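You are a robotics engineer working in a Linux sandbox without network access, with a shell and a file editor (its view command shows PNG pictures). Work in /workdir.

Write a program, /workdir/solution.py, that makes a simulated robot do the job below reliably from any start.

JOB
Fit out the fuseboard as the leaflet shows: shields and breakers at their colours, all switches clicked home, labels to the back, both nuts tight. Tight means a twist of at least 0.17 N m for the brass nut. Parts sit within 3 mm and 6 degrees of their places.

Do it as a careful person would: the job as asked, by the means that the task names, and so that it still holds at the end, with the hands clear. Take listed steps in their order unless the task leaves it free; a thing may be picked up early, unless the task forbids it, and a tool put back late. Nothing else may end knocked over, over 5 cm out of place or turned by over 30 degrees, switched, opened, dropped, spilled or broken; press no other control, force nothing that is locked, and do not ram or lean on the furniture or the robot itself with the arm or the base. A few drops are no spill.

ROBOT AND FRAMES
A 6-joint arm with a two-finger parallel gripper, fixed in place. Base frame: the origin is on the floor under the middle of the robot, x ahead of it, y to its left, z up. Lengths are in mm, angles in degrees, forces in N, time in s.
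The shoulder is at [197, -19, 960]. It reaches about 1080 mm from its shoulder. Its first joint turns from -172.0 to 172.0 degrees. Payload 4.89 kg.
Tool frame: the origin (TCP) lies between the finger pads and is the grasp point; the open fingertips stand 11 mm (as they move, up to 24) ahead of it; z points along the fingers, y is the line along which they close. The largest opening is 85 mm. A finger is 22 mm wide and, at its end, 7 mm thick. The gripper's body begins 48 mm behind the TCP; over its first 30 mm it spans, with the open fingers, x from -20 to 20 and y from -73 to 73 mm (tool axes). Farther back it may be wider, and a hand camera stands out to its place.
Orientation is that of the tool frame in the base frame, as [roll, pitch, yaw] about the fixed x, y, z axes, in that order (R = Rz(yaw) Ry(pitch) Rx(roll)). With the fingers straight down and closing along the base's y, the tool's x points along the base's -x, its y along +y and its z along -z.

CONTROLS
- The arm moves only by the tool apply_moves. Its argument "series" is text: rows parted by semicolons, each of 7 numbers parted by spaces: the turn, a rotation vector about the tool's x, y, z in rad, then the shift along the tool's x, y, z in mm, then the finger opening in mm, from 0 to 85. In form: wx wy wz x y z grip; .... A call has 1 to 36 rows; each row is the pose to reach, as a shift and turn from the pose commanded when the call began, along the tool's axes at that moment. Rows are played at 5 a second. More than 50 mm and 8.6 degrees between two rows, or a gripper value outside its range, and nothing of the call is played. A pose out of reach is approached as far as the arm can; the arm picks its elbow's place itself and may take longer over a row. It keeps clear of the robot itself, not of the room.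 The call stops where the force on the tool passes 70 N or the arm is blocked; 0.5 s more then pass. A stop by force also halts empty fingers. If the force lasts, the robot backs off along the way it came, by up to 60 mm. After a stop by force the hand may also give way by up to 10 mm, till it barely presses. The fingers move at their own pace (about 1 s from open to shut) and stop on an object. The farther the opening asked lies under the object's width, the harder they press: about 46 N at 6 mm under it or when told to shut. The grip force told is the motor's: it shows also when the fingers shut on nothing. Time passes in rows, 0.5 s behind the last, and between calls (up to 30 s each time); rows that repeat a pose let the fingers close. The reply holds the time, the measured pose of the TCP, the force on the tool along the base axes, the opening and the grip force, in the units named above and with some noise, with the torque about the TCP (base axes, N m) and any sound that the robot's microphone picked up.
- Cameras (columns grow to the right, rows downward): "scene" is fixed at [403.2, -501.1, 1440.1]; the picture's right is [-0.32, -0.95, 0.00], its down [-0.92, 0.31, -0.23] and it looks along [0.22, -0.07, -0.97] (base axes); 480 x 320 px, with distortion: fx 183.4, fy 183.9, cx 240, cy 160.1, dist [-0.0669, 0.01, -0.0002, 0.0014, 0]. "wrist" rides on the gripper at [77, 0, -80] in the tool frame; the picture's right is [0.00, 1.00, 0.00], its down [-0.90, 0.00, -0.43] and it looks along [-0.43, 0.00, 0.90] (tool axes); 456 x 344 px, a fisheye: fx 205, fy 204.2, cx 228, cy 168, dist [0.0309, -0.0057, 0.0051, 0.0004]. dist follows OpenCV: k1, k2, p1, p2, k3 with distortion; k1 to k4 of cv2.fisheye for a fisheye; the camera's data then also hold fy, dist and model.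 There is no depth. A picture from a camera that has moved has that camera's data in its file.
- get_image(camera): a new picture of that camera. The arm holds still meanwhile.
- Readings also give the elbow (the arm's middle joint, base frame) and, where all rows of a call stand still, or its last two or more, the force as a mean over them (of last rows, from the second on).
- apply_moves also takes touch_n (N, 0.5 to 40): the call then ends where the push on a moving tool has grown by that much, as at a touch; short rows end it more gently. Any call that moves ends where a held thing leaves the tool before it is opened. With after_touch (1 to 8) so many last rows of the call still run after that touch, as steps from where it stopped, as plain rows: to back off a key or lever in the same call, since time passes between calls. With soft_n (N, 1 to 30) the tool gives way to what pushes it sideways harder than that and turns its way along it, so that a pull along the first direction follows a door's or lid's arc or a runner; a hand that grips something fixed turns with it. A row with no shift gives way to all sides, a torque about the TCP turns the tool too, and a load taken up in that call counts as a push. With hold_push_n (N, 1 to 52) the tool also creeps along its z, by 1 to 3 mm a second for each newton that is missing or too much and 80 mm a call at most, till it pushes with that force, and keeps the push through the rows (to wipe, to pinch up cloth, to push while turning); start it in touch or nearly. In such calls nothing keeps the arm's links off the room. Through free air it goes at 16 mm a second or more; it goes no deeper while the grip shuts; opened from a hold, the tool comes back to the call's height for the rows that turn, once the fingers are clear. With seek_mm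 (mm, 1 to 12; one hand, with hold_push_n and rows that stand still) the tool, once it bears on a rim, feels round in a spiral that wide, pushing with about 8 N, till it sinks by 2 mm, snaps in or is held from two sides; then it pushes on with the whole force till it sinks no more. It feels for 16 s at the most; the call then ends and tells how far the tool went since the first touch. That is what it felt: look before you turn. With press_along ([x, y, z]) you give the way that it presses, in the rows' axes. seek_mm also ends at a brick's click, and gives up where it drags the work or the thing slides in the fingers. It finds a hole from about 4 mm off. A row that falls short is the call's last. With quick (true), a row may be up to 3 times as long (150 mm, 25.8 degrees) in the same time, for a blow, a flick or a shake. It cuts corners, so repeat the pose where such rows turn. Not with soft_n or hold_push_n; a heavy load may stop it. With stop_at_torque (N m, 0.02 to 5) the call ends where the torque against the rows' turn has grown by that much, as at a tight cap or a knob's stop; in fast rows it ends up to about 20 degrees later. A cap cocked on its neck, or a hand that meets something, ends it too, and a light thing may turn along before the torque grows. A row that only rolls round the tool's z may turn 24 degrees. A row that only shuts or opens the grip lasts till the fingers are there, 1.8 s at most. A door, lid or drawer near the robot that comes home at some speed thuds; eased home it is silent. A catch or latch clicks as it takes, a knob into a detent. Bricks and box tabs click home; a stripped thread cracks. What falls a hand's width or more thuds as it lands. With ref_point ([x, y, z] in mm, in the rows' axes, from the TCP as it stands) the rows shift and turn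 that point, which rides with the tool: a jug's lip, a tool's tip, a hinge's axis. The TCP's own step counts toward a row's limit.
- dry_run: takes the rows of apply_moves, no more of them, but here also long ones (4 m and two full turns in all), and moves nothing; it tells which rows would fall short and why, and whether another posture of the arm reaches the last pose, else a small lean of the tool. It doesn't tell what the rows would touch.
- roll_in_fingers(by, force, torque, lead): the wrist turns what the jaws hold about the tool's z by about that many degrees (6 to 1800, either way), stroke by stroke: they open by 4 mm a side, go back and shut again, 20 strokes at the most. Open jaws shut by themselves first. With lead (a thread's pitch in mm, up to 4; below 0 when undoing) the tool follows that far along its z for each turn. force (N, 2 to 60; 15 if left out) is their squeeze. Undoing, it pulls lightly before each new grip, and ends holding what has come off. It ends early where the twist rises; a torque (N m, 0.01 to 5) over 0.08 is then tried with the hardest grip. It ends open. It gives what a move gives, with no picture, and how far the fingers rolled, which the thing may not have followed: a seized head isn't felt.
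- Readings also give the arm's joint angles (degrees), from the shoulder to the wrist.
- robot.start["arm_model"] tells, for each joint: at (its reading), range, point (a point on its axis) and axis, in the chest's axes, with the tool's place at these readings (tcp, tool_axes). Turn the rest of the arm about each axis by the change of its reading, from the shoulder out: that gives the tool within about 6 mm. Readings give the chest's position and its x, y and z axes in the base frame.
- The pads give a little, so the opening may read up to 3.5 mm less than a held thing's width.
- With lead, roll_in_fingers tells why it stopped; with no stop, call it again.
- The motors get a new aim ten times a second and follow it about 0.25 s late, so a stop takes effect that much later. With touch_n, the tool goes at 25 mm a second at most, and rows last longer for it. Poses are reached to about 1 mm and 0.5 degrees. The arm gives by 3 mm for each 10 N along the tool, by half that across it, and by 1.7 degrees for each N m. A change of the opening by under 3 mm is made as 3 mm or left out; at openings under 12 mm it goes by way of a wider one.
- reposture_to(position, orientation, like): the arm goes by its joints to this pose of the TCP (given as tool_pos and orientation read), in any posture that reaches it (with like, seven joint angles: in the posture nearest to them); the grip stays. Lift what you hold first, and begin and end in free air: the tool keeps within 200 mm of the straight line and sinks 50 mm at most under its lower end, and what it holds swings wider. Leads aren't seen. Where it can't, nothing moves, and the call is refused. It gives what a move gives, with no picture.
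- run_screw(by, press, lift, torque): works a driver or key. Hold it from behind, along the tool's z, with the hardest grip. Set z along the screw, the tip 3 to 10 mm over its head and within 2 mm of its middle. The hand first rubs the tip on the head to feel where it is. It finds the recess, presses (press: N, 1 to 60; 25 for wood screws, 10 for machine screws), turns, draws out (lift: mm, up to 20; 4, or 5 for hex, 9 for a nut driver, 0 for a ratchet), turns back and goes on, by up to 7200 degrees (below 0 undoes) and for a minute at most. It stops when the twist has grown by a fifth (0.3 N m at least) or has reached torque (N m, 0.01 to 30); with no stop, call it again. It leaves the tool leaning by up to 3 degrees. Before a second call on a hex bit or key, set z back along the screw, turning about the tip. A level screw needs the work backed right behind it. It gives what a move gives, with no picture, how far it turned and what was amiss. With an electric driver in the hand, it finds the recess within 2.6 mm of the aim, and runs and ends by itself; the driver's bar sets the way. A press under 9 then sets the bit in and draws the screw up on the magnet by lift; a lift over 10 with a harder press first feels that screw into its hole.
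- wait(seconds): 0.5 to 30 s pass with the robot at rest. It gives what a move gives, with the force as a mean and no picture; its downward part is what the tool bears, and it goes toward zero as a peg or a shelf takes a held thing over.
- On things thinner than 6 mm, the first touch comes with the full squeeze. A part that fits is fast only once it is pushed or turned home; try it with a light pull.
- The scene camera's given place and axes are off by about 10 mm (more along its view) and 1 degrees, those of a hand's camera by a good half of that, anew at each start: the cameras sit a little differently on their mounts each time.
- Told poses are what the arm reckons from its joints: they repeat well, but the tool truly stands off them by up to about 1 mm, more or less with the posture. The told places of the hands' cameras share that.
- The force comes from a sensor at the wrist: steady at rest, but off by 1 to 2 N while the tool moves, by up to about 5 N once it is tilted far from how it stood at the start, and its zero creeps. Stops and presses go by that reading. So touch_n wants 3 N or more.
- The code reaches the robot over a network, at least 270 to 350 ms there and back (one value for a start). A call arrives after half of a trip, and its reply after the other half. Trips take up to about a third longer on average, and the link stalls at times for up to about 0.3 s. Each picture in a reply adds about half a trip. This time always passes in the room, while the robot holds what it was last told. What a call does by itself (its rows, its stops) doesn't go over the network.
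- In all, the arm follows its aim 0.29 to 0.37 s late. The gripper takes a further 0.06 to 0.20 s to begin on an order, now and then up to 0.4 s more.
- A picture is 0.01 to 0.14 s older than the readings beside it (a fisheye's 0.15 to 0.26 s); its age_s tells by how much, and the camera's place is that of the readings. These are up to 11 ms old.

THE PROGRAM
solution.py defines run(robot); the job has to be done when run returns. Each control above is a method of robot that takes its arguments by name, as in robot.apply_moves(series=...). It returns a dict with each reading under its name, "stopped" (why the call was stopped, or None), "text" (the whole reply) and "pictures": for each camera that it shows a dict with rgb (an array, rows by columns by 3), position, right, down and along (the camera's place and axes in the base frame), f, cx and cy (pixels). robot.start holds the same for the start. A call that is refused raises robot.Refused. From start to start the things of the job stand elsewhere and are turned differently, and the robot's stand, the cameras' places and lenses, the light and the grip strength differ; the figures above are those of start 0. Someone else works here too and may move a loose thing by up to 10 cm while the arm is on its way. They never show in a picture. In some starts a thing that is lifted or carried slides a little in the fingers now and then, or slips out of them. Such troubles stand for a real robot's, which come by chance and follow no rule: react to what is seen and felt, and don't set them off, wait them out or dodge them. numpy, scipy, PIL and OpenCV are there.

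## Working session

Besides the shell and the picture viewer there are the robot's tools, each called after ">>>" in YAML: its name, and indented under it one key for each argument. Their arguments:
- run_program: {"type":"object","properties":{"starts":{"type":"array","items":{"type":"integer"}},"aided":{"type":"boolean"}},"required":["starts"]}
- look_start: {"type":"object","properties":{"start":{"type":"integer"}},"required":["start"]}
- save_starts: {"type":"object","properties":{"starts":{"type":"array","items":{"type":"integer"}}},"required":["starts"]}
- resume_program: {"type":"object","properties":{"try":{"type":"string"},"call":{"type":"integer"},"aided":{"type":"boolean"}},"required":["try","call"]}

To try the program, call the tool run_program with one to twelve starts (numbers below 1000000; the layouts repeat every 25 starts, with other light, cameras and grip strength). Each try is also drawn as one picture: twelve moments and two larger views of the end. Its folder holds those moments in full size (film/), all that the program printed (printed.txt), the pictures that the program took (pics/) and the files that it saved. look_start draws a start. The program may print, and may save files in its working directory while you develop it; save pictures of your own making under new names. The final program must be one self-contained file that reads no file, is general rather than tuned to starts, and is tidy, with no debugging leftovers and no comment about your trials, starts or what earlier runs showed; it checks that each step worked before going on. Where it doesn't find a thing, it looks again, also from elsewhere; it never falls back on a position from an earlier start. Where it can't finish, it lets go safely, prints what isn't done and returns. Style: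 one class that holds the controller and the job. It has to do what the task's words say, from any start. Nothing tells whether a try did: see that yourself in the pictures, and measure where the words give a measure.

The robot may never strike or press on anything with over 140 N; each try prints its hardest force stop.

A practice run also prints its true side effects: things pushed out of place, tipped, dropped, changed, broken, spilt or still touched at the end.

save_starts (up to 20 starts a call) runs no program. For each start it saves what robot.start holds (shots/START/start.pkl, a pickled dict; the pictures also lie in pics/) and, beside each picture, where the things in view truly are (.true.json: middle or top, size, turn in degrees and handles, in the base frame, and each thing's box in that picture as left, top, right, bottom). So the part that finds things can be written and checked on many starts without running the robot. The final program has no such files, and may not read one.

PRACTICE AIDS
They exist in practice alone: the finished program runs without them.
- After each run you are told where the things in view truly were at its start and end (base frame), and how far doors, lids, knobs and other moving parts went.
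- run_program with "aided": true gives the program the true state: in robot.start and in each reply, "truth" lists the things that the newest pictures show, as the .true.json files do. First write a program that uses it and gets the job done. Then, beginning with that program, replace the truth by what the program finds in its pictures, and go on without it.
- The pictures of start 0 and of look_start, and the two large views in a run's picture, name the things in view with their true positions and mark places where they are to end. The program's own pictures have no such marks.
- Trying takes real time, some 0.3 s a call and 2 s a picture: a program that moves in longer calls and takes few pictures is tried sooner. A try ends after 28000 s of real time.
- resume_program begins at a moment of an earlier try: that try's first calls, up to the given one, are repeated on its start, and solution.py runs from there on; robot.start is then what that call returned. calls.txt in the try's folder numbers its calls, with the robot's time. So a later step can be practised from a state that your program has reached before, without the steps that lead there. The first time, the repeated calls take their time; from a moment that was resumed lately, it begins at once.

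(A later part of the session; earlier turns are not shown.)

```bash
cd /workdir/dev; cat p6_job.py | head -520
```

```text
# -------------------------------------------------------------------------------------------- job

CALIBRATION_VIEWS = (((-70, -70, 260), -90, 0), ((0, -190, 210), -90, 30), ((60, -40, 240), 0, 0), ((170, -40, 200), 0, 25),
                     ((70, -70, 260), -90, 0), ((-60, -40, 240), 180, 0), ((-170, -40, 200), 180, 25))
OVER_BOARD = ((-110, -50), (0, -70), (110, -50))
OVER_TRAY = ((-210, -20), (-340, 0), (-440, -60), (-330, -130), (-440, -200), (-310, -250), (-200, -150), (-130, -250),
             (0, -200), (130, -260), (260, -270), (390, -250), (380, -130), (250, -150), (320, -50), (180, -70))
SEARCH_POINTS = np.array([(x, y, z) for x in range(-520, 400, 8) for y in range(-256, 230, 8) for z in (5, 20, 35, 50, 70, 100)
                          if (y < 140 or x < -200) and (z < 60 or abs(x) < 170 and abs(y) < 70)])
SHIELD_SEAT, BREAKER_SEAT, MAIN_SEAT, COVER_SEAT, NUT_SEAT, COVER_RELEASE = 42.0, 59.3, 57.0, 55.3, 71.8, 87.8
# How far above its seat a part stands when it begins to go in.
ENTRY = {'shield': 5.0, 'breaker': 23.5, 'main': 14.0, 'cover': 12.0, 'nut': 11.4}
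NUT_TORQUE, ATTEMPTS, SURVEYS, SEEN = 0.25, 26, 4, 0.48


class Trouble(Exception):
    """A step went wrong; the job can go on after a new look."""


def places_to_fill():
    """The leaflet's steps in order, each with the poses in the board frame at which its part is home."""
    def place(name, shape, x, z, headings, label=None):
        return Record(name=name, shape=shape, homes=pose(turn('z', np.c_[headings]), (x, 0, z)), label=label, part=None)

    return ([place(f'{COLOURS[k]} shield', SHIELDS[k], x, SHIELD_SEAT, [0, 180]) for k, x in enumerate(POCKETS)]
            + [place(f'{COLOURS[k]} breaker', BREAKER, x, BREAKER_SEAT, [0], k) for k, x in enumerate(POCKETS)]
            + [place('main switch', MAIN, MAIN_POCKET, MAIN_SEAT, [0]), place('cover frame', COVER, 0, COVER_SEAT, [0, 180])]
            + [place(f'{side} nut', NUT, x, NUT_SEAT, np.arange(0, 360, 15)) for side, x in (('left', -STUD), ('right', STUD))])


def likely_poses(shape):
    """Groups of poses, in the board frame, to try before a search by colour."""
    if shape is COVER:
        propped = [turn('y', tilt) for tilt in (-27, -18, -9, 9, 18, 27)] + [turn('x', tilt) for tilt in (-50, -25, 25, 50)]
        attitudes = np.array([pose(R, abs(R[2]) @ (165, 49, 6) * UP) for R in propped] + [shift(0, 0, z) for z in (6, 52, 92)])
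        spots = pose(turn('z', np.arange(0, 180, 9)[:, None])[:, None],
                     [(x, y, 0) for x in range(-150, 151, 25) for y in range(-241, 60, 20)])
        return [(spots.reshape(-1, 1, 4, 4) @ attitudes).reshape(-1, 4, 4)]
    return [slot @ pose(turn('z', np.arange(0, 360, 15)[:, None, None].repeat(5, 1).reshape(-1, 1)),
                        np.tile(np.vstack([np.zeros(3), 10 * spokes(4)]), (24, 1))) for slot in slots_for(shape)]


class FuseboardJob:
    """Drives the robot, keeps track of the parts and fits them one by one."""

    def __init__(self, robot):
        self.robot = robot
        self.clicks = 0
        self.note(robot.start)
        self.aim, self.grip = self.tool, 85.0
        self.correction, self.board, self.grey = pose(), None, None
        self.places, self.loose, self.held = places_to_fill(), [], None
        self.lost_at, self.surveys, self.audit_due = None, 0, False

    # ------------------------------------------------------------------------------------- moving

    def note(self, reply):
        self.tool = pose(turn('xyz', reply['orientation']), reply['tool_pos'])
        self.gap, self.force = reply['finger_gap'], np.array(reply.get('mean force', reply['contact_force']))
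        self.clicks += any(row.startswith('heard') and ('snap' in row or 'click' in row) for row in reply['text'].split('\n'))
        return reply['stopped'] or ('out of reach' if 'out of reach' in reply['text'] else None)

    def play(self, poses, **options):
        """Move through tool poses. Tells why the robot stopped short, if it did."""
        rows = [row for a, b in zip([self.aim] + list(poses), poses) for row in line(a, b, 45, 8.2)]
        for first in range(0, len(rows), 36):
            steps = untwist(inv(self.aim) @ np.array(rows[first:first + 36]))
            series = '; '.join(' '.join(f'{v:.5f}' for v in (*np.radians(step[3:]), *step[:3], self.grip)) for step in steps)
            stopped = self.note(self.robot.apply_moves(series=series, **options))
            self.aim = self.tool if stopped else rows[first:first + 36][-1]
            if stopped and self.held and 'left the tool' in stopped:
                self.lose_hold()
            if stopped:
                return stopped
        return None

    def glide(self, poses):
        """Move through free air, where the measured pose also keeps the commanded one true."""
        stopped = self.play(list(poses) + [poses[-1]])
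        if stopped:
            raise Trouble(stopped)
        mm, degrees = apart(self.aim, self.tool)
        self.aim = self.aim @ twist((1 if mm > 2.5 or degrees > 1.5 else 0.3) * untwist(inv(self.aim) @ self.tool))

    def feel(self, goal, force, slow=0.0):
        """Move straight to a pose, the last stretch slowly, until a touch. Tells whether there was one."""
        start, way = self.aim, goal[:3, 3] - self.aim[:3, 3]
        direction = way / (norm(way) + 1e-9)
        brake = moved(goal, -min(slow, norm(way)) * direction)
        stopped = self.play(line(start, brake, 5, 2) + line(brake, goal, 1.5) + [goal], touch_n=force)
        if stopped and "row's line" in stopped:
            self.aim = moved(goal, dot(self.tool[:3, 3] - goal[:3, 3], direction) * direction)
        return bool(stopped)

    def seek(self, force, width):
        """Press down and feel round for the hole."""
        down = [float(v) for v in -self.aim[2, :3]]
        self.play([self.aim] * 3, hold_push_n=force, seek_mm=width, press_along=down)
        self.aim = self.tool

        self.grip = min(opening, 85.0)
        self.play([self.aim])

    def travel(self, goal):
        """Go to a pose, high enough to pass over everything."""
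        boxes = np.vstack([finger_boxes(min(self.grip, self.gap), max(self.grip, self.gap)), HAND_BODY])
        if self.held:
            corners = corners_of(placed(inv(self.held.hold), self.held.part.shape.boxes)).reshape(-1, 3)
            boxes = np.vstack([boxes, box(*zip(corners.min(0), corners.max(0)))])
        obstacles = self.obstacles(self.held and self.held.part)
        track = track_for(self.aim, goal, boxes, obstacles)
        if track is None:
            raise Trouble('no clear way for the arm')
        if self.held:
            track = kept_low(track, self.aim, goal, boxes, np.vstack([obstacles, placed(self.board, LOW_THINGS)]))
        self.glide([track[0], *track[::2], track[-1], goal])

    def swing(self, goal):
        """Go to a pose high over the bench by the joints' straight way."""
        self.glide(joint_line(joints_for(self.aim), joints_for(within_reach(goal))))

    # ------------------------------------------------------------------------------------- seeing

    def look(self):
        view = view_of(self.robot.get_image(camera='wrist')['pictures']['wrist'], self.correction,
                       self.gap + (4 if self.held else 0))
        if self.board is not None:
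            self.grey = prepare(view, self.board, self.grey).grey
        return view

    def find_board(self):
        """Look round for the board and calibrate the camera on it. Gives two views over it."""
        first = np.clip(heading_of(self.tool[:3, 3] - ARM_ROOT), -80, 45)
        for bearing in (first, -60, -85, -30, 0, 35, -70, -45):
            seen = []
            for side in (0, 70):
                self.swing(pose(turn('z', bearing), ARM_ROOT) @ camera_at((440, side, 220), 180, 15))
                seen.append(spot_board(self.look()))
                if seen[-1] is None:
                    break
            if seen[-1] is None or apart(*seen)[0] > 40:
                continue
            views = []
            for place in CALIBRATION_VIEWS:
                self.swing(level(seen[0]) @ camera_at(*place))
                views.append(self.look())
            sightings = [(view, spot_board(view)) for view in views]
            sightings = [(view, T) for view, T in sightings if T is not None and apart(T, seen[0])[0] < 70]
            if len(sightings) < 3:
                continue
            board, correction = rough_calibration(sightings)
            for view in views:
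                view.camera = view.told @ correction
            board, correction, share = calibrate(views, board, correction, (5, 4, 3, 2, 2, 2))
            if share > 0.75:
                self.board, self.correction = board, correction
                self.grey = prepare(views[0], board, None).grey
                return [views[0], prepare(views[4], board, self.grey)]
        raise Trouble('the board is not to be seen')

    def refit_board(self, views):
        """The tray lies loose on the bench: keep the board's pose up to date."""
        board, share = fit_edges(views, self.board, BOARD, blocks_of(self.things()), (4, 3, 2, 1.5, 1.5),
                                 (1, 1, 0.01, 0.002, 0.002, 0.3))
        if share > 0.45:
            for place in self.places:
                if place.part:
                    place.part.pose = board @ inv(self.board) @ place.part.pose
            self.board = board

    def things(self, *left_out):
        fitted = [place.part for place in self.places if place.part]
        return [thing for thing in self.loose + fitted if not any(thing is other for other in left_out)]

    def obstacles(self, *left_out):
        return np.vstack([furniture(self.board), blocks_of(self.things(*left_out))])

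    def survey(self, spots, height=220):
        """Views from above some spots of the tray."""
        views, self.grip = [], 85.0
        for x, y in spots:
            self.travel(within_reach(self.board @ camera_at((x, y, height), -90)))
            views.append(self.look())
        return views

    def track(self, part, views):
        """Bring a part's pose up to date. Tells whether the views show it."""
        found = follow(views, self.board, part.shape, self.things(part), part.pose)
        if found.quality > SEEN:
            part.pose = found.pose
            if part.shape is BREAKER:
                part.label = 0.3 * part.label + label_of(views, part, self.things(part))
        return found.quality > SEEN

    def forget(self, part):
        self.loose, self.lost_at = [thing for thing in self.loose if thing is not part], part.pose[:3, 3]

    def take_stock(self, views, points):
        """Check on the loose parts that the views cover, and search them for those that are missing."""
        for part in list(self.loose):
            near = [view for view in nearest_views(views, part.pose[:3, 3], 4) if apart(view.camera, part.pose)[0] < 300]
            if len(near) > 1 and not self.track(part, near):
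                self.forget(part)
        for shape in (COVER, BREAKER, MAIN, *SHIELDS, NUT):
            missing = sum(place.shape is shape for place in self.places) - sum(thing.shape is shape for thing in self.things())
            likely = [self.board @ poses for poses in likely_poses(shape)] if missing else []
            for part in search(views, self.board, shape, self.things(), points, likely, missing):
                part.failed, part.doubted, part.fast = [], None, False
                part.label = label_of(views, part, self.things()) if shape is BREAKER else None
                self.loose.append(part)

    def hunt(self):
        """Look for missing parts where one was last seen, or else all over the tray from new spots.
        A missing cover may be propped up, so the hand then keeps higher."""
        points, lost_at, self.lost_at = apply(self.board, SEARCH_POINTS), self.lost_at, None
        if lost_at is not None:
            middle = np.clip(apply(inv(self.board), lost_at)[:2], (-400, -170), (320, 60))
            spots, points = middle + (0, -45) + 85 * spokes(5)[:, :2], points[norm((points - lost_at)[:, :2], axis=1) < 170]
        else:
            self.surveys += 1
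            spots = OVER_BOARD + OVER_TRAY + 35 * spokes(5)[2 * self.surveys % 5, :2]
        self.take_stock(self.survey(spots, 220 if any(thing.shape is COVER for thing in self.things()) else 290), points)
        self.lost_at = None

    def part_for(self, place):
        """The loose part that is meant for a place, if it is known."""
        home = self.board @ place.homes[0]
        parts = sorted((part for part in self.loose if part.shape is place.shape), key=lambda part: apart(home, part.pose)[0])
        if place.label is None or not parts:
            return parts[0] if parts else None
        labels = [other.label for other in self.places if other.label is not None and not other.part]
        shares = np.array([part.label[labels] / (part.label.sum() + 0.5) for part in parts])
        return next((parts[row] for row, column in zip(*linear_sum_assignment(shares, maximize=True))
                     if labels[column] == place.label), None)

    def inspect(self, part):
        """Look at a part and its neighbours closely, from two sides."""
        views, self.grip = [], 85.0
        sides = [(25, -110), (25, 110)] if part.shape is COVER else [(12, -55), (-12, 55)]
        for vantage in vantages(self.board, part.pose[:3, 3], self.aim, self.obstacles(), sides):
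            self.travel(vantage)
            views.append(self.look())
        if not views or not self.track(part, views):
            self.forget(part)
            raise Trouble(f'a {part.shape.kind} is not where it was')
        for other in self.loose:
            if other is not part and apart(other.pose, part.pose)[0] < 90 and not self.track(other, views):
                self.forget(other)
        return views

    def board_in_sight(self):
        """Whether no loose or missing part can be hiding the fitted ones."""
        corners = apply(inv(self.board), corners_of(blocks_of(self.loose)).reshape(-1, 3))
        return len(self.things()) == len(self.places) and not inside(corners, box(165, 45, (30, 200))).any()

    def audit(self):
        """Look over the fitted parts, and take up again any that does not show in its place."""
        self.audit_due = False
        views = self.survey(OVER_BOARD)
        self.refit_board(views)
        for place, above in itertools.zip_longest(self.places, self.places[6:12]):
            part = place.part
            if not part or above and above.part:
                continue
            if self.track(part, views) and self.at_home(part, place):
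                part.pose = self.home_near(part.pose, place)
            else:
                place.part = None
                self.loose.append(part)

    def home_near(self, T, place):
        homes = self.board @ place.homes
        return homes[apart(homes, T)[1].argmin()]

    def offset(self, part, place):
        """How far a part is from its nearest home: sideways, upwards and by its turn."""
        step = untwist(inv(self.home_near(part.pose, place)) @ part.pose)
        return norm(step[:2]), step[2], lean(part.pose[:3, 2]) if part.shape is NUT else norm(step[3:])

    def at_home(self, part, place):
        sideways, height, degrees = self.offset(part, place)
        return sideways < 2.8 and abs(height) < 2.8 and degrees < (12 if part.shape is NUT else 5.5)

    def engaged(self, part, place):
        """Whether a switch or nut is on its way home already, and only wants pressing or turning."""
        sideways, height, degrees = self.offset(part, place)
        return part.shape.kind in ('breaker', 'main', 'nut') and sideways < 3.5 and -4 < height < 9 and degrees < 14

    # ----------------------------------------------------------------------------------- handling

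    def move_for(self, part, homes, least, ignored=None):
        others = blocks_of(self.things(part, ignored))
        for steps in (2, 3) if homes is None else (1, 2, 3):
            move = plan(part, homes, self.board, others, least, steps)
            if move:
                move.seats = steps == 1
                return move
        return None

    def next_move(self, part, place):
        """The next move towards getting a part to its place, which may be to clear another out of the way."""
        homes = self.board @ shift(0, 0, COVER_RELEASE - COVER_SEAT if part.shape is COVER else 0) @ place.homes
        nearness = [min(apart(part.pose, other.pose)[0], apart(homes[0], other.pose)[0]) for other in self.loose]
        neighbours = [self.loose[k] for k in np.argsort(nearness)
                      if self.loose[k] is not part and nearness[k] < 100 + part.shape.boxes[0, 3]]
        for least in (1.2, 0.0, -1.5):
            move = self.move_for(part, homes, least)
            for other in neighbours:
                move = move or self.move_for(part, homes, least, other) and self.move_for(other, None, least)
            if move:
                return move
        part.failed = []
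        for other in neighbours:
            move = self.move_for(other, None, 0.0)
            if move:
                return move
        self.forget(part)
        raise Trouble(f'no grasp for the {place.name}')

    def pick(self, move, views):
        """Close the fingers on a part, after a last look that it is still there."""
        part, self.grip = move.part, move.opening
        self.travel(backed_off(part.pose @ move.hold))
        views = views + [self.look()]
        others = self.things(part)
        last = follow(views[-1:], self.board, part.shape, others, part.pose)
        now, then = (project(views[-1], apply(T, part.shape.boxes[0, :3])) for T in (last.pose, part.pose))
        confirmed = part.doubted is not None and apart(part.doubted, part.pose)[0] < 2.5
        if not confirmed and (last.quality < SEEN - 0.1 or norm(now - then) > 4):
            part.doubted = part.pose
            raise Trouble(f'a {part.shape.kind} seems to have moved')
        part.pose = settle(views, part.pose, part.shape, np.vstack([placed(self.board, FIXED), blocks_of(others)]))
        grasp = part.pose @ move.hold
        self.glide([backed_off(grasp, STANDOFF - 10)])
        self.feel(grasp, 5, 4)
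        if apart(self.tool, grasp)[0] < 4:
            self.set_grip(0)
            if move.width - (10 if abs(move.hold[2, 1]) > 0.9 else 3.5) < self.gap < move.width + 3:
                self.held = move
                return
        part.failed.append(grasp)
        self.let_go(move.opening)
        raise Trouble(f'the grasp on a {part.shape.kind} failed')

    def let_go(self, opening):
        """Open the fingers and draw the hand back."""
        self.set_grip(opening)
        self.held = None
        self.glide([backed_off(self.aim, 15), backed_off(self.aim, 50)])

    def lose_hold(self):
        move, self.held, self.audit_due = self.held, None, True
        move.part.pose = self.tool @ inv(move.hold)
        self.forget(move.part)
        raise Trouble(f'a {move.part.shape.kind} slipped out of the fingers')

    def still_held(self):
        move = self.held
        move.part.pose = self.tool @ inv(move.hold)
        if self.gap < min(move.width - 11, 0.6 * move.width):
            self.lose_hold()

    def bring_over(self, move, height):
        """Carry the held part over its rest, see how it sits in the fingers, and line it up."""
        part = move.part
        for _ in range(3):
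            self.travel(moved(move.rest, height * UP) @ move.hold)
            self.still_held()
            view = self.look()
            found = follow_in_hand(view, self.board, part.shape, self.things(part), view.tool @ inv(move.hold))
            if found.quality < SEEN - 0.18:
                raise Trouble(f'a {part.shape.kind} sits badly in the fingers')
            mm, degrees = apart(view.tool @ inv(move.hold), found.pose)
            part.pose, move.hold = found.pose, inv(found.pose) @ view.tool
            if move.seats:
                rest = inv(self.board) @ move.rest
                self.refit_board([view])
                move.rest = self.board @ rest
            if mm < 4 and degrees < 5:
                break
        if hand_room((move.rest @ move.hold)[None], move.boxes, self.obstacles(part))[0] < -2.5:
            raise Trouble(f'a {part.shape.kind} has shifted too far in the fingers')
        self.glide([moved(move.rest, (height - 8) * UP) @ move.hold])

    def height_over(self, move):
        """How far the held part is above its rest."""
        self.still_held()
        return move.part.pose[2, 3] - move.rest[2, 3]

    def strayed(self, move):
        """Whether feeling round has taken the held part away from its rest."""
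        self.still_held()
        return norm((move.part.pose - move.rest)[:2, 3]) > 5

    def lower(self, move, entry, short=0.0):
        """Lower the held part until it bears, feeling for the hole if it stops on a rim.
        It should get to within a short way of its rest."""
        for _ in range(3):
            self.bring_over(move, entry + 24)
            beyond = 3 if entry else 8
            self.feel(moved(move.rest, (short - beyond) * UP) @ move.hold, 4, entry + 3 - short + beyond)
            if entry and short + 2.8 < self.height_over(move) < entry + 4:
                self.seek(8, 4)
            if self.height_over(move) < short + 2.8 and not self.strayed(move):
                return
            self.feel(moved(self.aim, 12 * UP), 25)
        raise Trouble(f'a {move.part.shape.kind} does not go down')

    def set_down(self):
        """Put the held part down on a free spot of the mat, as it hangs in the fingers."""
        move, obstacles = self.held, self.obstacles(self.held.part)
        if move.part.shape is COVER:
            rests = self.board @ pose(turn('z', [[0], [180]]), (0, -161, 6))
        else:
            rests = mat_rests(self.board, move.part, [self.board[:3, :3].T @ move.part.pose[:3, :3]], obstacles)
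        tools = rests @ move.hold
        room = hand_room(pose(EYE, 15 * UP) @ tools, move.boxes, obstacles, 12.0) - apart(self.aim, tools)[1] / 30
        goal = tools[room.argmax()] if len(tools) else self.aim
        self.travel(moved(goal, 40 * UP))
        self.feel(moved(goal, -15 * UP), 4, 35)
        self.still_held()
        self.let_go(self.gap + 14)

    def click_home(self, part):
        """Press a switch down until it clicks: by its ends, and if the pads slip, with a fingertip."""
        clicks, start = self.clicks, self.aim
        for depth in range(8, 29, 4):
            goal = moved(start, -depth * UP)
            if self.play(line(self.aim, goal, 2) + [goal] * 2) or self.clicks > clicks or self.force[2] > 36:
                break
        self.glide([moved(self.aim, (self.tool[2, 3] - self.aim[2, 3]) * UP)])
        part.fast = self.clicks > clicks
        if not part.fast:
            resting = self.force[2]
            self.play([moved(self.aim, 2.5 * UP)] * 4)
            part.fast = self.force[2] < min(resting, 0) - 3.5
            self.play([moved(self.aim, -2.5 * UP)] * 2)
        self.let_go(self.held.opening)
        if not part.fast:
            body = part.shape.boxes[0]
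            self.touch_with_tips(apply(part.pose, (0, 7, body[2] + body[5])))
            for force in (40, 52):
                if self.clicks == clicks:
                    self.play([self.aim] * 10, hold_push_n=force)
            self.aim, part.fast = self.tool, self.clicks > clicks
            self.glide([moved(self.aim, 50 * UP)])

    def touch_with_tips(self, point):
        """Bring the shut fingertips down on a point."""
        headings = heading_of(self.board[:3, 0]) + np.c_[[0, 180]]
        tools = pose(turn('z', headings) @ FINGERS_DOWN, point + fingertip(0) * UP)
        tool = tools[np.nan_to_num(abs(joints_for(tools)[:, 5]), nan=999).argmin()]
        self.grip = 0.0
        self.travel(moved(tool, 25 * UP))
        if not self.feel(moved(tool, -8 * UP), 4, 14):
            self.glide([moved(tool, 30 * UP)])
            raise Trouble('the fingertips met nothing')

    def tighten(self, move):
        """Run a nut down its stud until it is tight."""
        self.seek(6, 3)
        if self.strayed(move):
            raise Trouble('a nut has missed its stud')
        for _ in range(6):
            stopped = self.note(self.robot.roll_in_fingers(by=1800, force=15, torque=NUT_TORQUE, lead=1.0))
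            self.aim = self.tool
            if stopped:
                move.part.fast = 'twist' in stopped
                break
        self.let_go(move.opening)

    def ease_cover(self, cover):
        """A cover that hangs on top of a stud is rubbed about with the fingertips until it drops."""
        ends = apply(cover.pose, [(x, 0, 6) for x in (-135, 135)])
        self.touch_with_tips(ends[ends[:, 2].argmax()])
        self.seek(5, 5)
        self.glide([moved(self.aim, 60 * UP)])

    def fasten(self, move, place):
        part = move.part
        part.pose = self.home_near(move.rest, place)
        if part.shape is NUT:
            self.tighten(move)
        elif part.shape in (BREAKER, MAIN):
            self.click_home(part)
        else:
            self.let_go(move.width + 7)

    def carry_out(self, move, place):
        """Lift the held part and put it where the move says."""
        part, kind = move.part, move.part.shape.kind
        grasp, stuck = part.pose @ move.hold, self.feel(moved(self.aim, (14 + ENTRY[kind]) * UP), 18)
        self.still_held()
        if stuck:
            part.failed.append(grasp)
            self.let_go(move.opening)
            raise Trouble(f'a {kind} is stuck')
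        part.failed, part.fast = [], False
        if move.seats:
            self.lower(move, ENTRY[kind], {'nut': 5.4, 'breaker': 1.5, 'main': 1.5, 'cover': 2.0}.get(kind, 0.0))
            self.fasten(move, place)
        else:
            self.lower(move, ENTRY[kind] if move.slotted else 0.0)
            self.let_go(move.opening)

    # -------------------------------------------------------------------------------------- the job

    def advance(self, place):
        """Look at a place's part, and either see it home or take it one move nearer."""
        part = self.part_for(place)
        if part is None:
            return self.hunt()
        views = self.inspect(part)
        if part is not self.part_for(place):
            return None
        sideways, height, _ = self.offset(part, place)
        if self.at_home(part, place) and (part.fast or part.shape.kind in ('shield', 'cover')):
```

```bash
cd /workdir/dev; sed -n 520,600p p6_job.py; cat p5_planning.py
```

```text
        if self.at_home(part, place) and (part.fast or part.shape.kind in ('shield', 'cover')):
            self.loose, place.part = [thing for thing in self.loose if thing is not part], part
            part.pose, self.surveys = self.home_near(part.pose, place), 0
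            self.audit_due |= place.name in ('white shield', 'main switch', 'right nut')
        elif part.shape is COVER and sideways < 6 and 0 < height < 30:
            self.ease_cover(part)
        elif self.engaged(part, place):
            part.pose = moved(self.home_near(part.pose, place), height * UP)
            move = plan(part, part.pose[None], self.board, blocks_of(self.things(part)), -1.5, 1)
            if move is None:
                raise Trouble(f'no grasp for the {place.name}')
            self.pick(move, views)
            self.feel(moved(self.aim, -(height + 1) * UP), 4, 10)
            self.fasten(move, place)
        else:
            move = self.next_move(part, place)
            if move.part is not part:
                views = self.inspect(move.part)
                move = self.move_for(move.part, None, 1.2) or self.move_for(move.part, None, -1.5)
            if move:
                self.pick(move, views)
                self.carry_out(move, place)
        return None

    def recover(self):
        """After trouble: get the hand free and empty."""
        try:
            self.play([moved(self.aim, 15 * UP)] * 3, touch_n=20)
            if self.held:
                self.still_held()
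                self.set_down()
        except Trouble as trouble:
            print(f'Trouble: {trouble}')
        if not self.held:
            self.play([moved(self.aim, 30 * UP)] * 2)

    def work(self):
        views = self.find_board()
        self.take_stock(views + self.survey(OVER_TRAY), apply(self.board, SEARCH_POINTS))
        attempts = {place.name: 0 for place in self.places}
        while self.audit_due or not all(place.part for place in self.places):
            place = next((place for place in self.places if not place.part), self.places[-1])
            attempts[place.name] += 1
            if attempts[place.name] > ATTEMPTS or self.surveys >= SURVEYS and self.part_for(place) is None:
                return
            try:
                if self.held:
                    self.recover()
                elif self.lost_at is not None:
                    self.hunt()
                elif self.audit_due and self.board_in_sight():
                    self.audit()
                else:
                    self.advance(place)
            except (Trouble, self.robot.Refused) as trouble:
                print(f'Trouble: {trouble}')
                self.recover()

    def withdraw(self):
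        """Put down whatever is still held, and take the hand clear of the work."""
        if self.held:
            self.feel(moved(self.aim, -150 * UP), 4)
            self.let_go(self.gap + 14)
        self.grip = 85.0
        self.travel(within_reach(self.board @ camera_at((0, -200, 300), -90)))

    def run(self):
        try:
            self.work()
            self.withdraw()
        except (Trouble, self.robot.Refused) as trouble:
            print(f'Trouble: {trouble}')
        undone = [place.name for place in self.places if not place.part]
        print('Not done: ' + ', '.join(undone) if undone else 'The fuseboard is fitted out.')


def run(robot):
    FuseboardJob(robot).run()


# --------------------------------------------------------------------------------------- planning

# What the hand has to keep out of besides the job's things: the table top, the neighbours on the
# bench to the left of the tray and behind it, and the leaflet that leans behind the board.
BENCH = np.array([box(900, 600, (-60, TABLE)), box((-515, -426), (3, 115), (TABLE, 12)),
                  box((-700, -515), (-5, 105), (TABLE, 25)), box((-700, -555), (-20, 110), (TABLE, 150)),
                  box((-700, -210), (300, 450), (TABLE, 330))])
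LEAFLET_FOOT, LEAFLET = pose(turn('x', -15), (10, 135, TABLE)), box(215, (0, 120), (0, 340))[None]
LOW_THINGS = box(900, 600, (TABLE, 26))[None]
STANDOFF, MOST_LEAN, AMPLE, HEADROOM = 65.0, 62.0, 6.0, 14.0
HAND_BODY = np.vstack([PALM + (0, 0, 0, 2, 2, 2), CAMERA_CASE + (0, 0, 0, 4, 4, 4)])
OPEN_HAND = np.vstack([finger_boxes(85), HAND_BODY])
HALF_TURNS = pose(turn('z', [[0], [180]]))


def furniture(board):
    return np.vstack([placed(board, np.vstack([FIXED, BENCH])), placed(board @ LEAFLET_FOOT, LEAFLET)])


def separation(a, b):
    """How far apart paired blocks are at the least; below zero where they overlap."""
    own, theirs = a[:, 6:].reshape(-1, 3, 3), b[:, 6:].reshape(-1, 3, 3)
    across = np.cross(own[:, :, None], theirs[:, None]).reshape(-1, 9, 3)
    axes = np.concatenate([own, theirs, across / np.maximum(norm(across, axis=2, keepdims=True), 1e-3)], 1)
    spans = sum((abs(axes @ frame.swapaxes(1, 2)) @ half[..., None])[..., 0]
                for frame, half in ((own, a[:, 3:6]), (theirs, b[:, 3:6])))
    gaps = abs(axes @ (a[:, :3] - b[:, :3])[..., None])[..., 0] - spans
    return np.where(dot(axes, axes) > 0.9, gaps, -np.inf).max(1)


def room_of(stacks, obstacles, enough=AMPLE):
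    """How far each stack of blocks keeps from the obstacles, up to what is enough."""
    blocks = stacks.reshape(-1, 15).astype(np.float32)
    room, radius = np.full(len(blocks), enough, np.float32), norm(blocks[:, 3:6], axis=1) + enough
    for obstacle in obstacles.astype(np.float32):
        outside = np.maximum(abs((blocks[:, :3] - obstacle[:3]) @ obstacle[6:].reshape(3, 3).T) - obstacle[3:6], 0)
        near = np.flatnonzero(np.einsum('ij,ij->i', outside, outside) < radius ** 2)
        if len(near):
            room[near] = np.minimum(room[near], separation(blocks[near], np.broadcast_to(obstacle, (len(near), 15))))
    return room.reshape(stacks.shape[:2]).min(1)


def hand_room(tools, boxes, obstacles, enough=AMPLE):
    """The room that the hand and the arm have at some tool poses; far below zero where one is out of reach."""
    joints = joints_for(tools)
    reached, room = allowed(joints), np.full(len(tools), -99.0)
    links = arm_chain(joints[reached])[1]
    arm = np.concatenate([links, np.broadcast_to(np.r_[45, 45, 45, EYE.ravel()], links.shape[:2] + (12,))], -1)
    hand = placed(tools[reached], np.broadcast_to(boxes, (len(tools),) + boxes.shape[-2:])[reached])
    room[reached] = room_of(np.concatenate([hand, arm], 1), obstacles, enough)
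    return room


def backed_off(tools, mm=STANDOFF):
    return tools @ shift(0, 0, -mm)


def grasp_room(tools, boxes, obstacles, least):
    """The hand's room at grasps and on the way to them."""
    room = hand_room(tools, boxes, obstacles)
    for mm in (STANDOFF / 3, STANDOFF):
        free = room >= least
        room[free] = np.minimum(room[free], hand_room(backed_off(tools[free], mm), boxes[free], obstacles))
    return room


def hold_table(rows):
    """Ways to hold a part: the tool's pose in the part's frame, the width gripped, the opening to
    come and go with, the boxes that the hand then fills, and how good a hold it is."""
    poses, width, opening, merit = (np.array(column) for column in zip(*rows))
    boxes = {key: np.vstack([finger_boxes(*key), HAND_BODY]) for key in set(zip(width, opening))}
    return Record(pose=poses, width=width, opening=opening, merit=merit,
                  boxes=np.array([boxes[key] for key in zip(width, opening)]))


def seating_holds(width, tips, headings=(0, 180), spots=((0, 0),), spare=(16, 9)):
    """Holds from straight above some spots, with the fingertips at one of some heights on the part."""
    return hold_table([(pose(turn('z', heading) @ FINGERS_DOWN, (x, y, tip + fingertip(width))), width, width + extra,
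                        0.1 * extra - rank - abs(x) / 15) for heading, (x, y), (rank, tip), extra
                       in itertools.product(headings, spots, enumerate(tips), spare)])


def free_holds(shape, pinches, least_area):
    """Holds from all round. A pinch is a frame and a box in it that the pads take by its faces along y."""
    pad = np.array([(x, 0, -z) for x in (-9, -4.5, 0, 4.5, 9) for z in range(2, 36, 3)])
    rows = []
    for rank, frame, solid in pinches:
        width, size = 2 * solid[4], norm(solid[[3, 5]])
        ways = pose(turn('y', np.arange(0, 360, 15)[:, None]), solid[:3])
        slides = pose(EYE, [(x, 0, z) for x in (-7, 0, 7) for z in np.arange(4 - size, size, size / 6)])
        tips = (ways[:, None] @ slides).reshape(-1, 4, 4)
        touch = inside(apply(tips, pad), solid)
        area = 13.5 * touch.sum(1)
        tips, touch, area = tips[area >= least_area], touch[area >= least_area], area[area >= least_area]
        off_centre = norm((apply(tips, pad) * touch[..., None]).sum(1) / touch.sum(1)[:, None] - solid[:3], axis=1)
        merit = np.minimum(area / least_area, 2.5) - off_centre / 8 - rank
        for extra, flip in itertools.product((16, 9), HALF_TURNS):
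            tools = backed_off(pose(frame) @ tips @ flip, fingertip(width))
            room = np.minimum(room_of(placed(tools, finger_boxes(width + extra)), placed(pose(), shape.boxes[shape is NUT:])),
                              room_of(placed(tools, HAND_BODY), placed(pose(), shape.boxes)))
            rows += [(tool, width, width + extra, value + 0.1 * extra) for tool, value in zip(tools[room > 2], merit[room > 2])]
    return hold_table(rows)


def box_pinches(shape):
    """By the ends or the sides of the body; a switch also from its toggle to between its blades,
    or at worst by its blades."""
    body = shape.boxes[0]
    pinches = [(0, EYE, body), (0.5, turn('z', 90), body[[0, 1, 2, 4, 3, 5]])]
    if len(shape.boxes) > 1:
        toggle, _, (_, y, z, wide, thick, long) = shape.boxes[1:]
        pinches.append((1, turn('x', 90), box(body[3], (body[2] - body[5], toggle[2] + toggle[5]), 12)))
        pinches += [(rank, EYE, box(wide, span, (z - long, z + long - 4)))
                    for rank, span in ((4, y + thick), (5, around(y, thick)), (5, around(-y, thick)))]
    return pinches


COVER_GRIPS = list(itertools.product((0, -35, 35, -70, 70), (-38.85, 38.85)))
SEATING = {'shield': seating_holds(58, [0]), 'breaker': seating_holds(52, [7.5, 13]), 'main': seating_holds(52, [9, 16]),
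           'nut': seating_holds(24.6, [-3.5], range(0, 360, 15)),
           'cover': seating_holds(20.3, [-1], spots=COVER_GRIPS, spare=(22, 12))}
HANDLING = {shape.kind: free_holds(shape, box_pinches(shape), area)
            for shape, area in ((SHIELDS[0], 130), (BREAKER, 170), (MAIN, 220))}
HANDLING['nut'] = free_holds(NUT, [(0, turn('z', a), box(2.2, 12.3, (-6.2, 10.5))) for a in range(0, 180, 20)], 40)
HANDLING['cover'] = SEATING['cover']


def moves_for(part, holds, rests, fixed, others, least):
    """Ways to take a part and put it at one of some rests, best first and one for each rest."""
    if not len(rests):
        return
    obstacles = np.vstack([fixed, others])
    lifted = placed(pose(EYE, np.outer((8, 18, 30), UP)) @ part.pose, part.shape.boxes)
    lowered = placed(pose(EYE, np.outer((4, 20, 40), UP))[:, None] @ rests, part.shape.boxes[:2])
    rests = rests[room_of(np.hstack(lowered), others) > -1.5]
    if not len(rests) or room_of(lifted, others).min() < least - 4.5:
        return
    picks = part.pose @ holds.pose
    usable = lean(-picks[:, :3, 2]) < MOST_LEAN
    for tried in part.failed:
        mm, degrees = apart(tried, picks)
        usable &= (mm > 5) | (degrees > 20)
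    room = np.full(len(picks), -99.0)
    room[usable] = grasp_room(picks[usable], holds.boxes[usable], obstacles, least)
    free = np.flatnonzero(room >= least)
    leaning = lean(-np.einsum('rij,hj->hri', rests[:, :3, :3], holds.pose[free, :3, 2]))
    merit = (holds.merit + 0.6 * room - (lean(-picks[:, :3, 2]) / 35) ** 2)[free, None] - (leaning / 35) ** 2
    mm, degrees = apart(part.pose, rests)
    merit -= mm / 250 + degrees / 45 * (part.shape is COVER)
    order = np.argsort(-merit, axis=None)
    order, offered = order[leaning.ravel()[order] < MOST_LEAN], set()
    for batch in (order[:300], order[300:2000:5], order[2000::len(order) // 500 + 1]):
        row, rest = np.unravel_index(batch, merit.shape)
        hold = free[row]
        puts = rests[rest] @ holds.pose[hold]
        space, wrist = grasp_room(puts, holds.boxes[hold], obstacles, least), joints_for(puts)[:, 5]
        swing = abs(wrist - joints_for(picks[hold])[:, 5]) + abs(wrist) / 2
        value = np.where(space >= least, merit[row, rest] + 0.6 * space - swing / 150, -np.inf)
        for k in np.argsort(-value)[:np.isfinite(value).sum()]:
            if rest[k] not in offered:
                offered.add(rest[k])
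                yield Record(part=part, rest=rests[rest[k]], hold=holds.pose[hold[k]], width=holds.width[hold[k]],
                             opening=holds.opening[hold[k]], boxes=holds.boxes[hold[k]])


def slots_for(shape):
    """Where a switch stands in a rack or its holder, in the board frame."""
    spots = {'breaker': [(x + dx, y, RACK_TOP) for x, y in RACKS for dx in (-60, 0, 60)], 'main': [(*HOLDER, HOLDER_TOP)]}
    return pose(EYE, np.reshape(spots.get(shape.kind, []), (-1, 3)) + (shape.boxes[0, 5] - shape.boxes[0, 2]) * UP)


def mat_rests(board, part, stances, obstacles):
    """Poses of a part in some stances on a few free spots of the mat."""
    spots = apply(board, [(x, y, 0) for x in range(-330, 331, 12) for y in range(-195, 62, 12)])
    probes = placed(pose(EYE, spots + 20 * UP), box(0, 0, 12)[None])
    room = room_of(probes, obstacles[obstacles[:, 2] + obstacles[:, 5] > board[2, 3] + 2], 70.0)
    rating = np.where(room > part.shape.boxes[0, 3:].max() + 10, room - norm(spots - part.pose[:3, 3], axis=1) / 30, -np.inf)
    rotations = np.vstack([board[:3, :3] @ turn('z', np.arange(0, 360, 30)[:, None]) @ stance for stance in stances])
    stood = pose(rotations, -corners_of(placed(pose(rotations), part.shape.boxes))[..., 2].min((1, 2))[:, None] * UP)
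    rests = (best_of(pose(EYE, spots), rating, 4, 50).reshape(-1, 1, 4, 4) @ stood).reshape(-1, 4, 4)
    return rests[room_of(placed(pose(EYE, 14 * UP) @ rests, part.shape.boxes), obstacles, 12.0) > 8]


def plan(part, homes, board, others, least, steps):
    """The first of so many moves that bring a part to one of its homes; or None.
    The moves after it must also work if the part comes to lie a little otherwise than meant."""
    fixed, shape = furniture(board), part.shape
    if steps == 1:
        return next(moves_for(part, SEATING[shape.kind], homes, fixed, others, least), None)
    if steps == 2 and len(slots_for(shape)):
        rests = (board @ slots_for(shape)[:, None] @ HALF_TURNS).reshape(-1, 4, 4)
    elif shape is COVER:
        return None
    else:
        rests = mat_rests(board, part, STANDING if steps == 2 else ON_SIDE, np.vstack([fixed, others]))
    change = norm((rests - part.pose)[:, :3] * ((0, 0, 50, 1) if shape is NUT else (35, 35, 35, 1)), axis=(1, 2))
    errors = [(0, 0)] if steps == 2 else [(12, 1), (-12, 1)]
    for move in itertools.islice(moves_for(part, HANDLING[shape.kind], rests[change > 30], fixed, others, least), 6 * steps):
        outcomes = (pose(turn('z', degrees) @ move.rest[:3, :3], move.rest[:3, 3] - mm * UP) for degrees, mm in errors)
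        if homes is None or all(plan(Record(shape=shape, pose=T, failed=[]), homes, board, others, least, steps - 1)
                                for T in outcomes):
            move.slotted = steps == 2 and len(slots_for(shape)) > 0
            return move
    return None


def within_reach(T):
    """The pose, drawn in towards the robot or swung to its front as far as the arm needs."""
    inward, swing = np.indices((26, 13)).reshape(2, -1, 1)
    swung = pose(turn('z', swing), ARM_ROOT) @ shift(*-ARM_ROOT)
    options = swung @ pose(EYE, inward / 100 * (ARM_ROOT - T[:3, 3]) * (1, 1, 0)) @ T
    return options[np.where(allowed(joints_for(options)), (inward + 1.7 * swing)[:, 0], np.inf).argmin()]


def track_for(start, goal, boxes, obstacles):
    """Tool poses on a level track from above the start to above the goal, high enough to be clear; or None."""
    best = (-1.0, None)
    for rise in (0, 25, 50, 80, 120, 170, 230):
        top = max(start[2, 3], goal[2, 3]) + rise
        first, last = (within_reach(moved(T, (top - T[2, 3]) * UP)) for T in (start, goal))
        ends = joints_for(np.array([first, last]))
        if np.isnan(ends).any():
            continue
        count = max(len(joint_line(*ends)), int(norm(last[:3, 3] - first[:3, 3]) / 36) + 1)
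        shares = np.linspace(0, 1, 2 * count + 1)[:, None]
        joints = ends[0] + shares * (ends[1] - ends[0])
        joints[:, 0] = np.maximum(joints[:, 0], swing_limit(joints) + 0.01)
        curved = arm_chain(joints)[0]
        straight = pose(curved[:, :3, :3], first[:3, 3] + shares * (last[:3, 3] - first[:3, 3]))
        for track in (straight, curved):
            room = hand_room(track[1:], boxes, obstacles, HEADROOM).min()
            if room > best[0] and abs(np.diff(joints_for(track[1:]), axis=0)).max() < 25:
                best = (room, track)
            if best[0] >= HEADROOM:
                return best[1]
    return best[1]


def kept_low(track, start, goal, boxes, obstacles):
    """A track let down wherever there is room, so that a part that slips has not far to fall."""
    sinks, index = pose(EYE, np.outer(np.arange(8, 200, 8), -UP)), np.arange(len(track))
    room = hand_room((sinks[:, None] @ track).reshape(-1, 4, 4), boxes, obstacles, HEADROOM).reshape(len(sinks), -1)
    free = 8.0 * np.cumprod(room >= HEADROOM, 0).sum(0)
    free[[0, -1]] = np.minimum(free[[0, -1]], track[[0, -1], 2, 3] - (start[2, 3], goal[2, 3]))
    drop = (free + 12 * np.maximum(abs(index - index[:, None]) - 1, 0)).min(1)
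    return pose(EYE, np.outer(drop, -UP)) @ track


def vantages(board, point, near, obstacles, sides):
    """Tool poses, not far in the joints from a given one, whose camera looks down on a point from some sides."""
    options = np.array([[camera_at(point + turn('z', heading) @ (0.18 * height + ahead, side, height), heading, tilt)
                         for ahead, side in sides] for height in (170, 205, 250, 300) for tilt in (0, 15)
                        for heading in heading_of(board[:3, 0]) + np.arange(0, 360, 30)])
    room = hand_room(options.reshape(-1, 4, 4), OPEN_HAND, obstacles, 15.0).reshape(options.shape[:2]).min(1)
    effort = abs(joints_for(options[:, 0]) - joints_for(near)).max(1) + 5 * lean(-options[:, 0, :3, 2]) + 2 * options[:, 0, 2, 3]
    return list(options[np.where(room > 12, effort, np.inf).argmin()]) if room.max() > 12 else []
```

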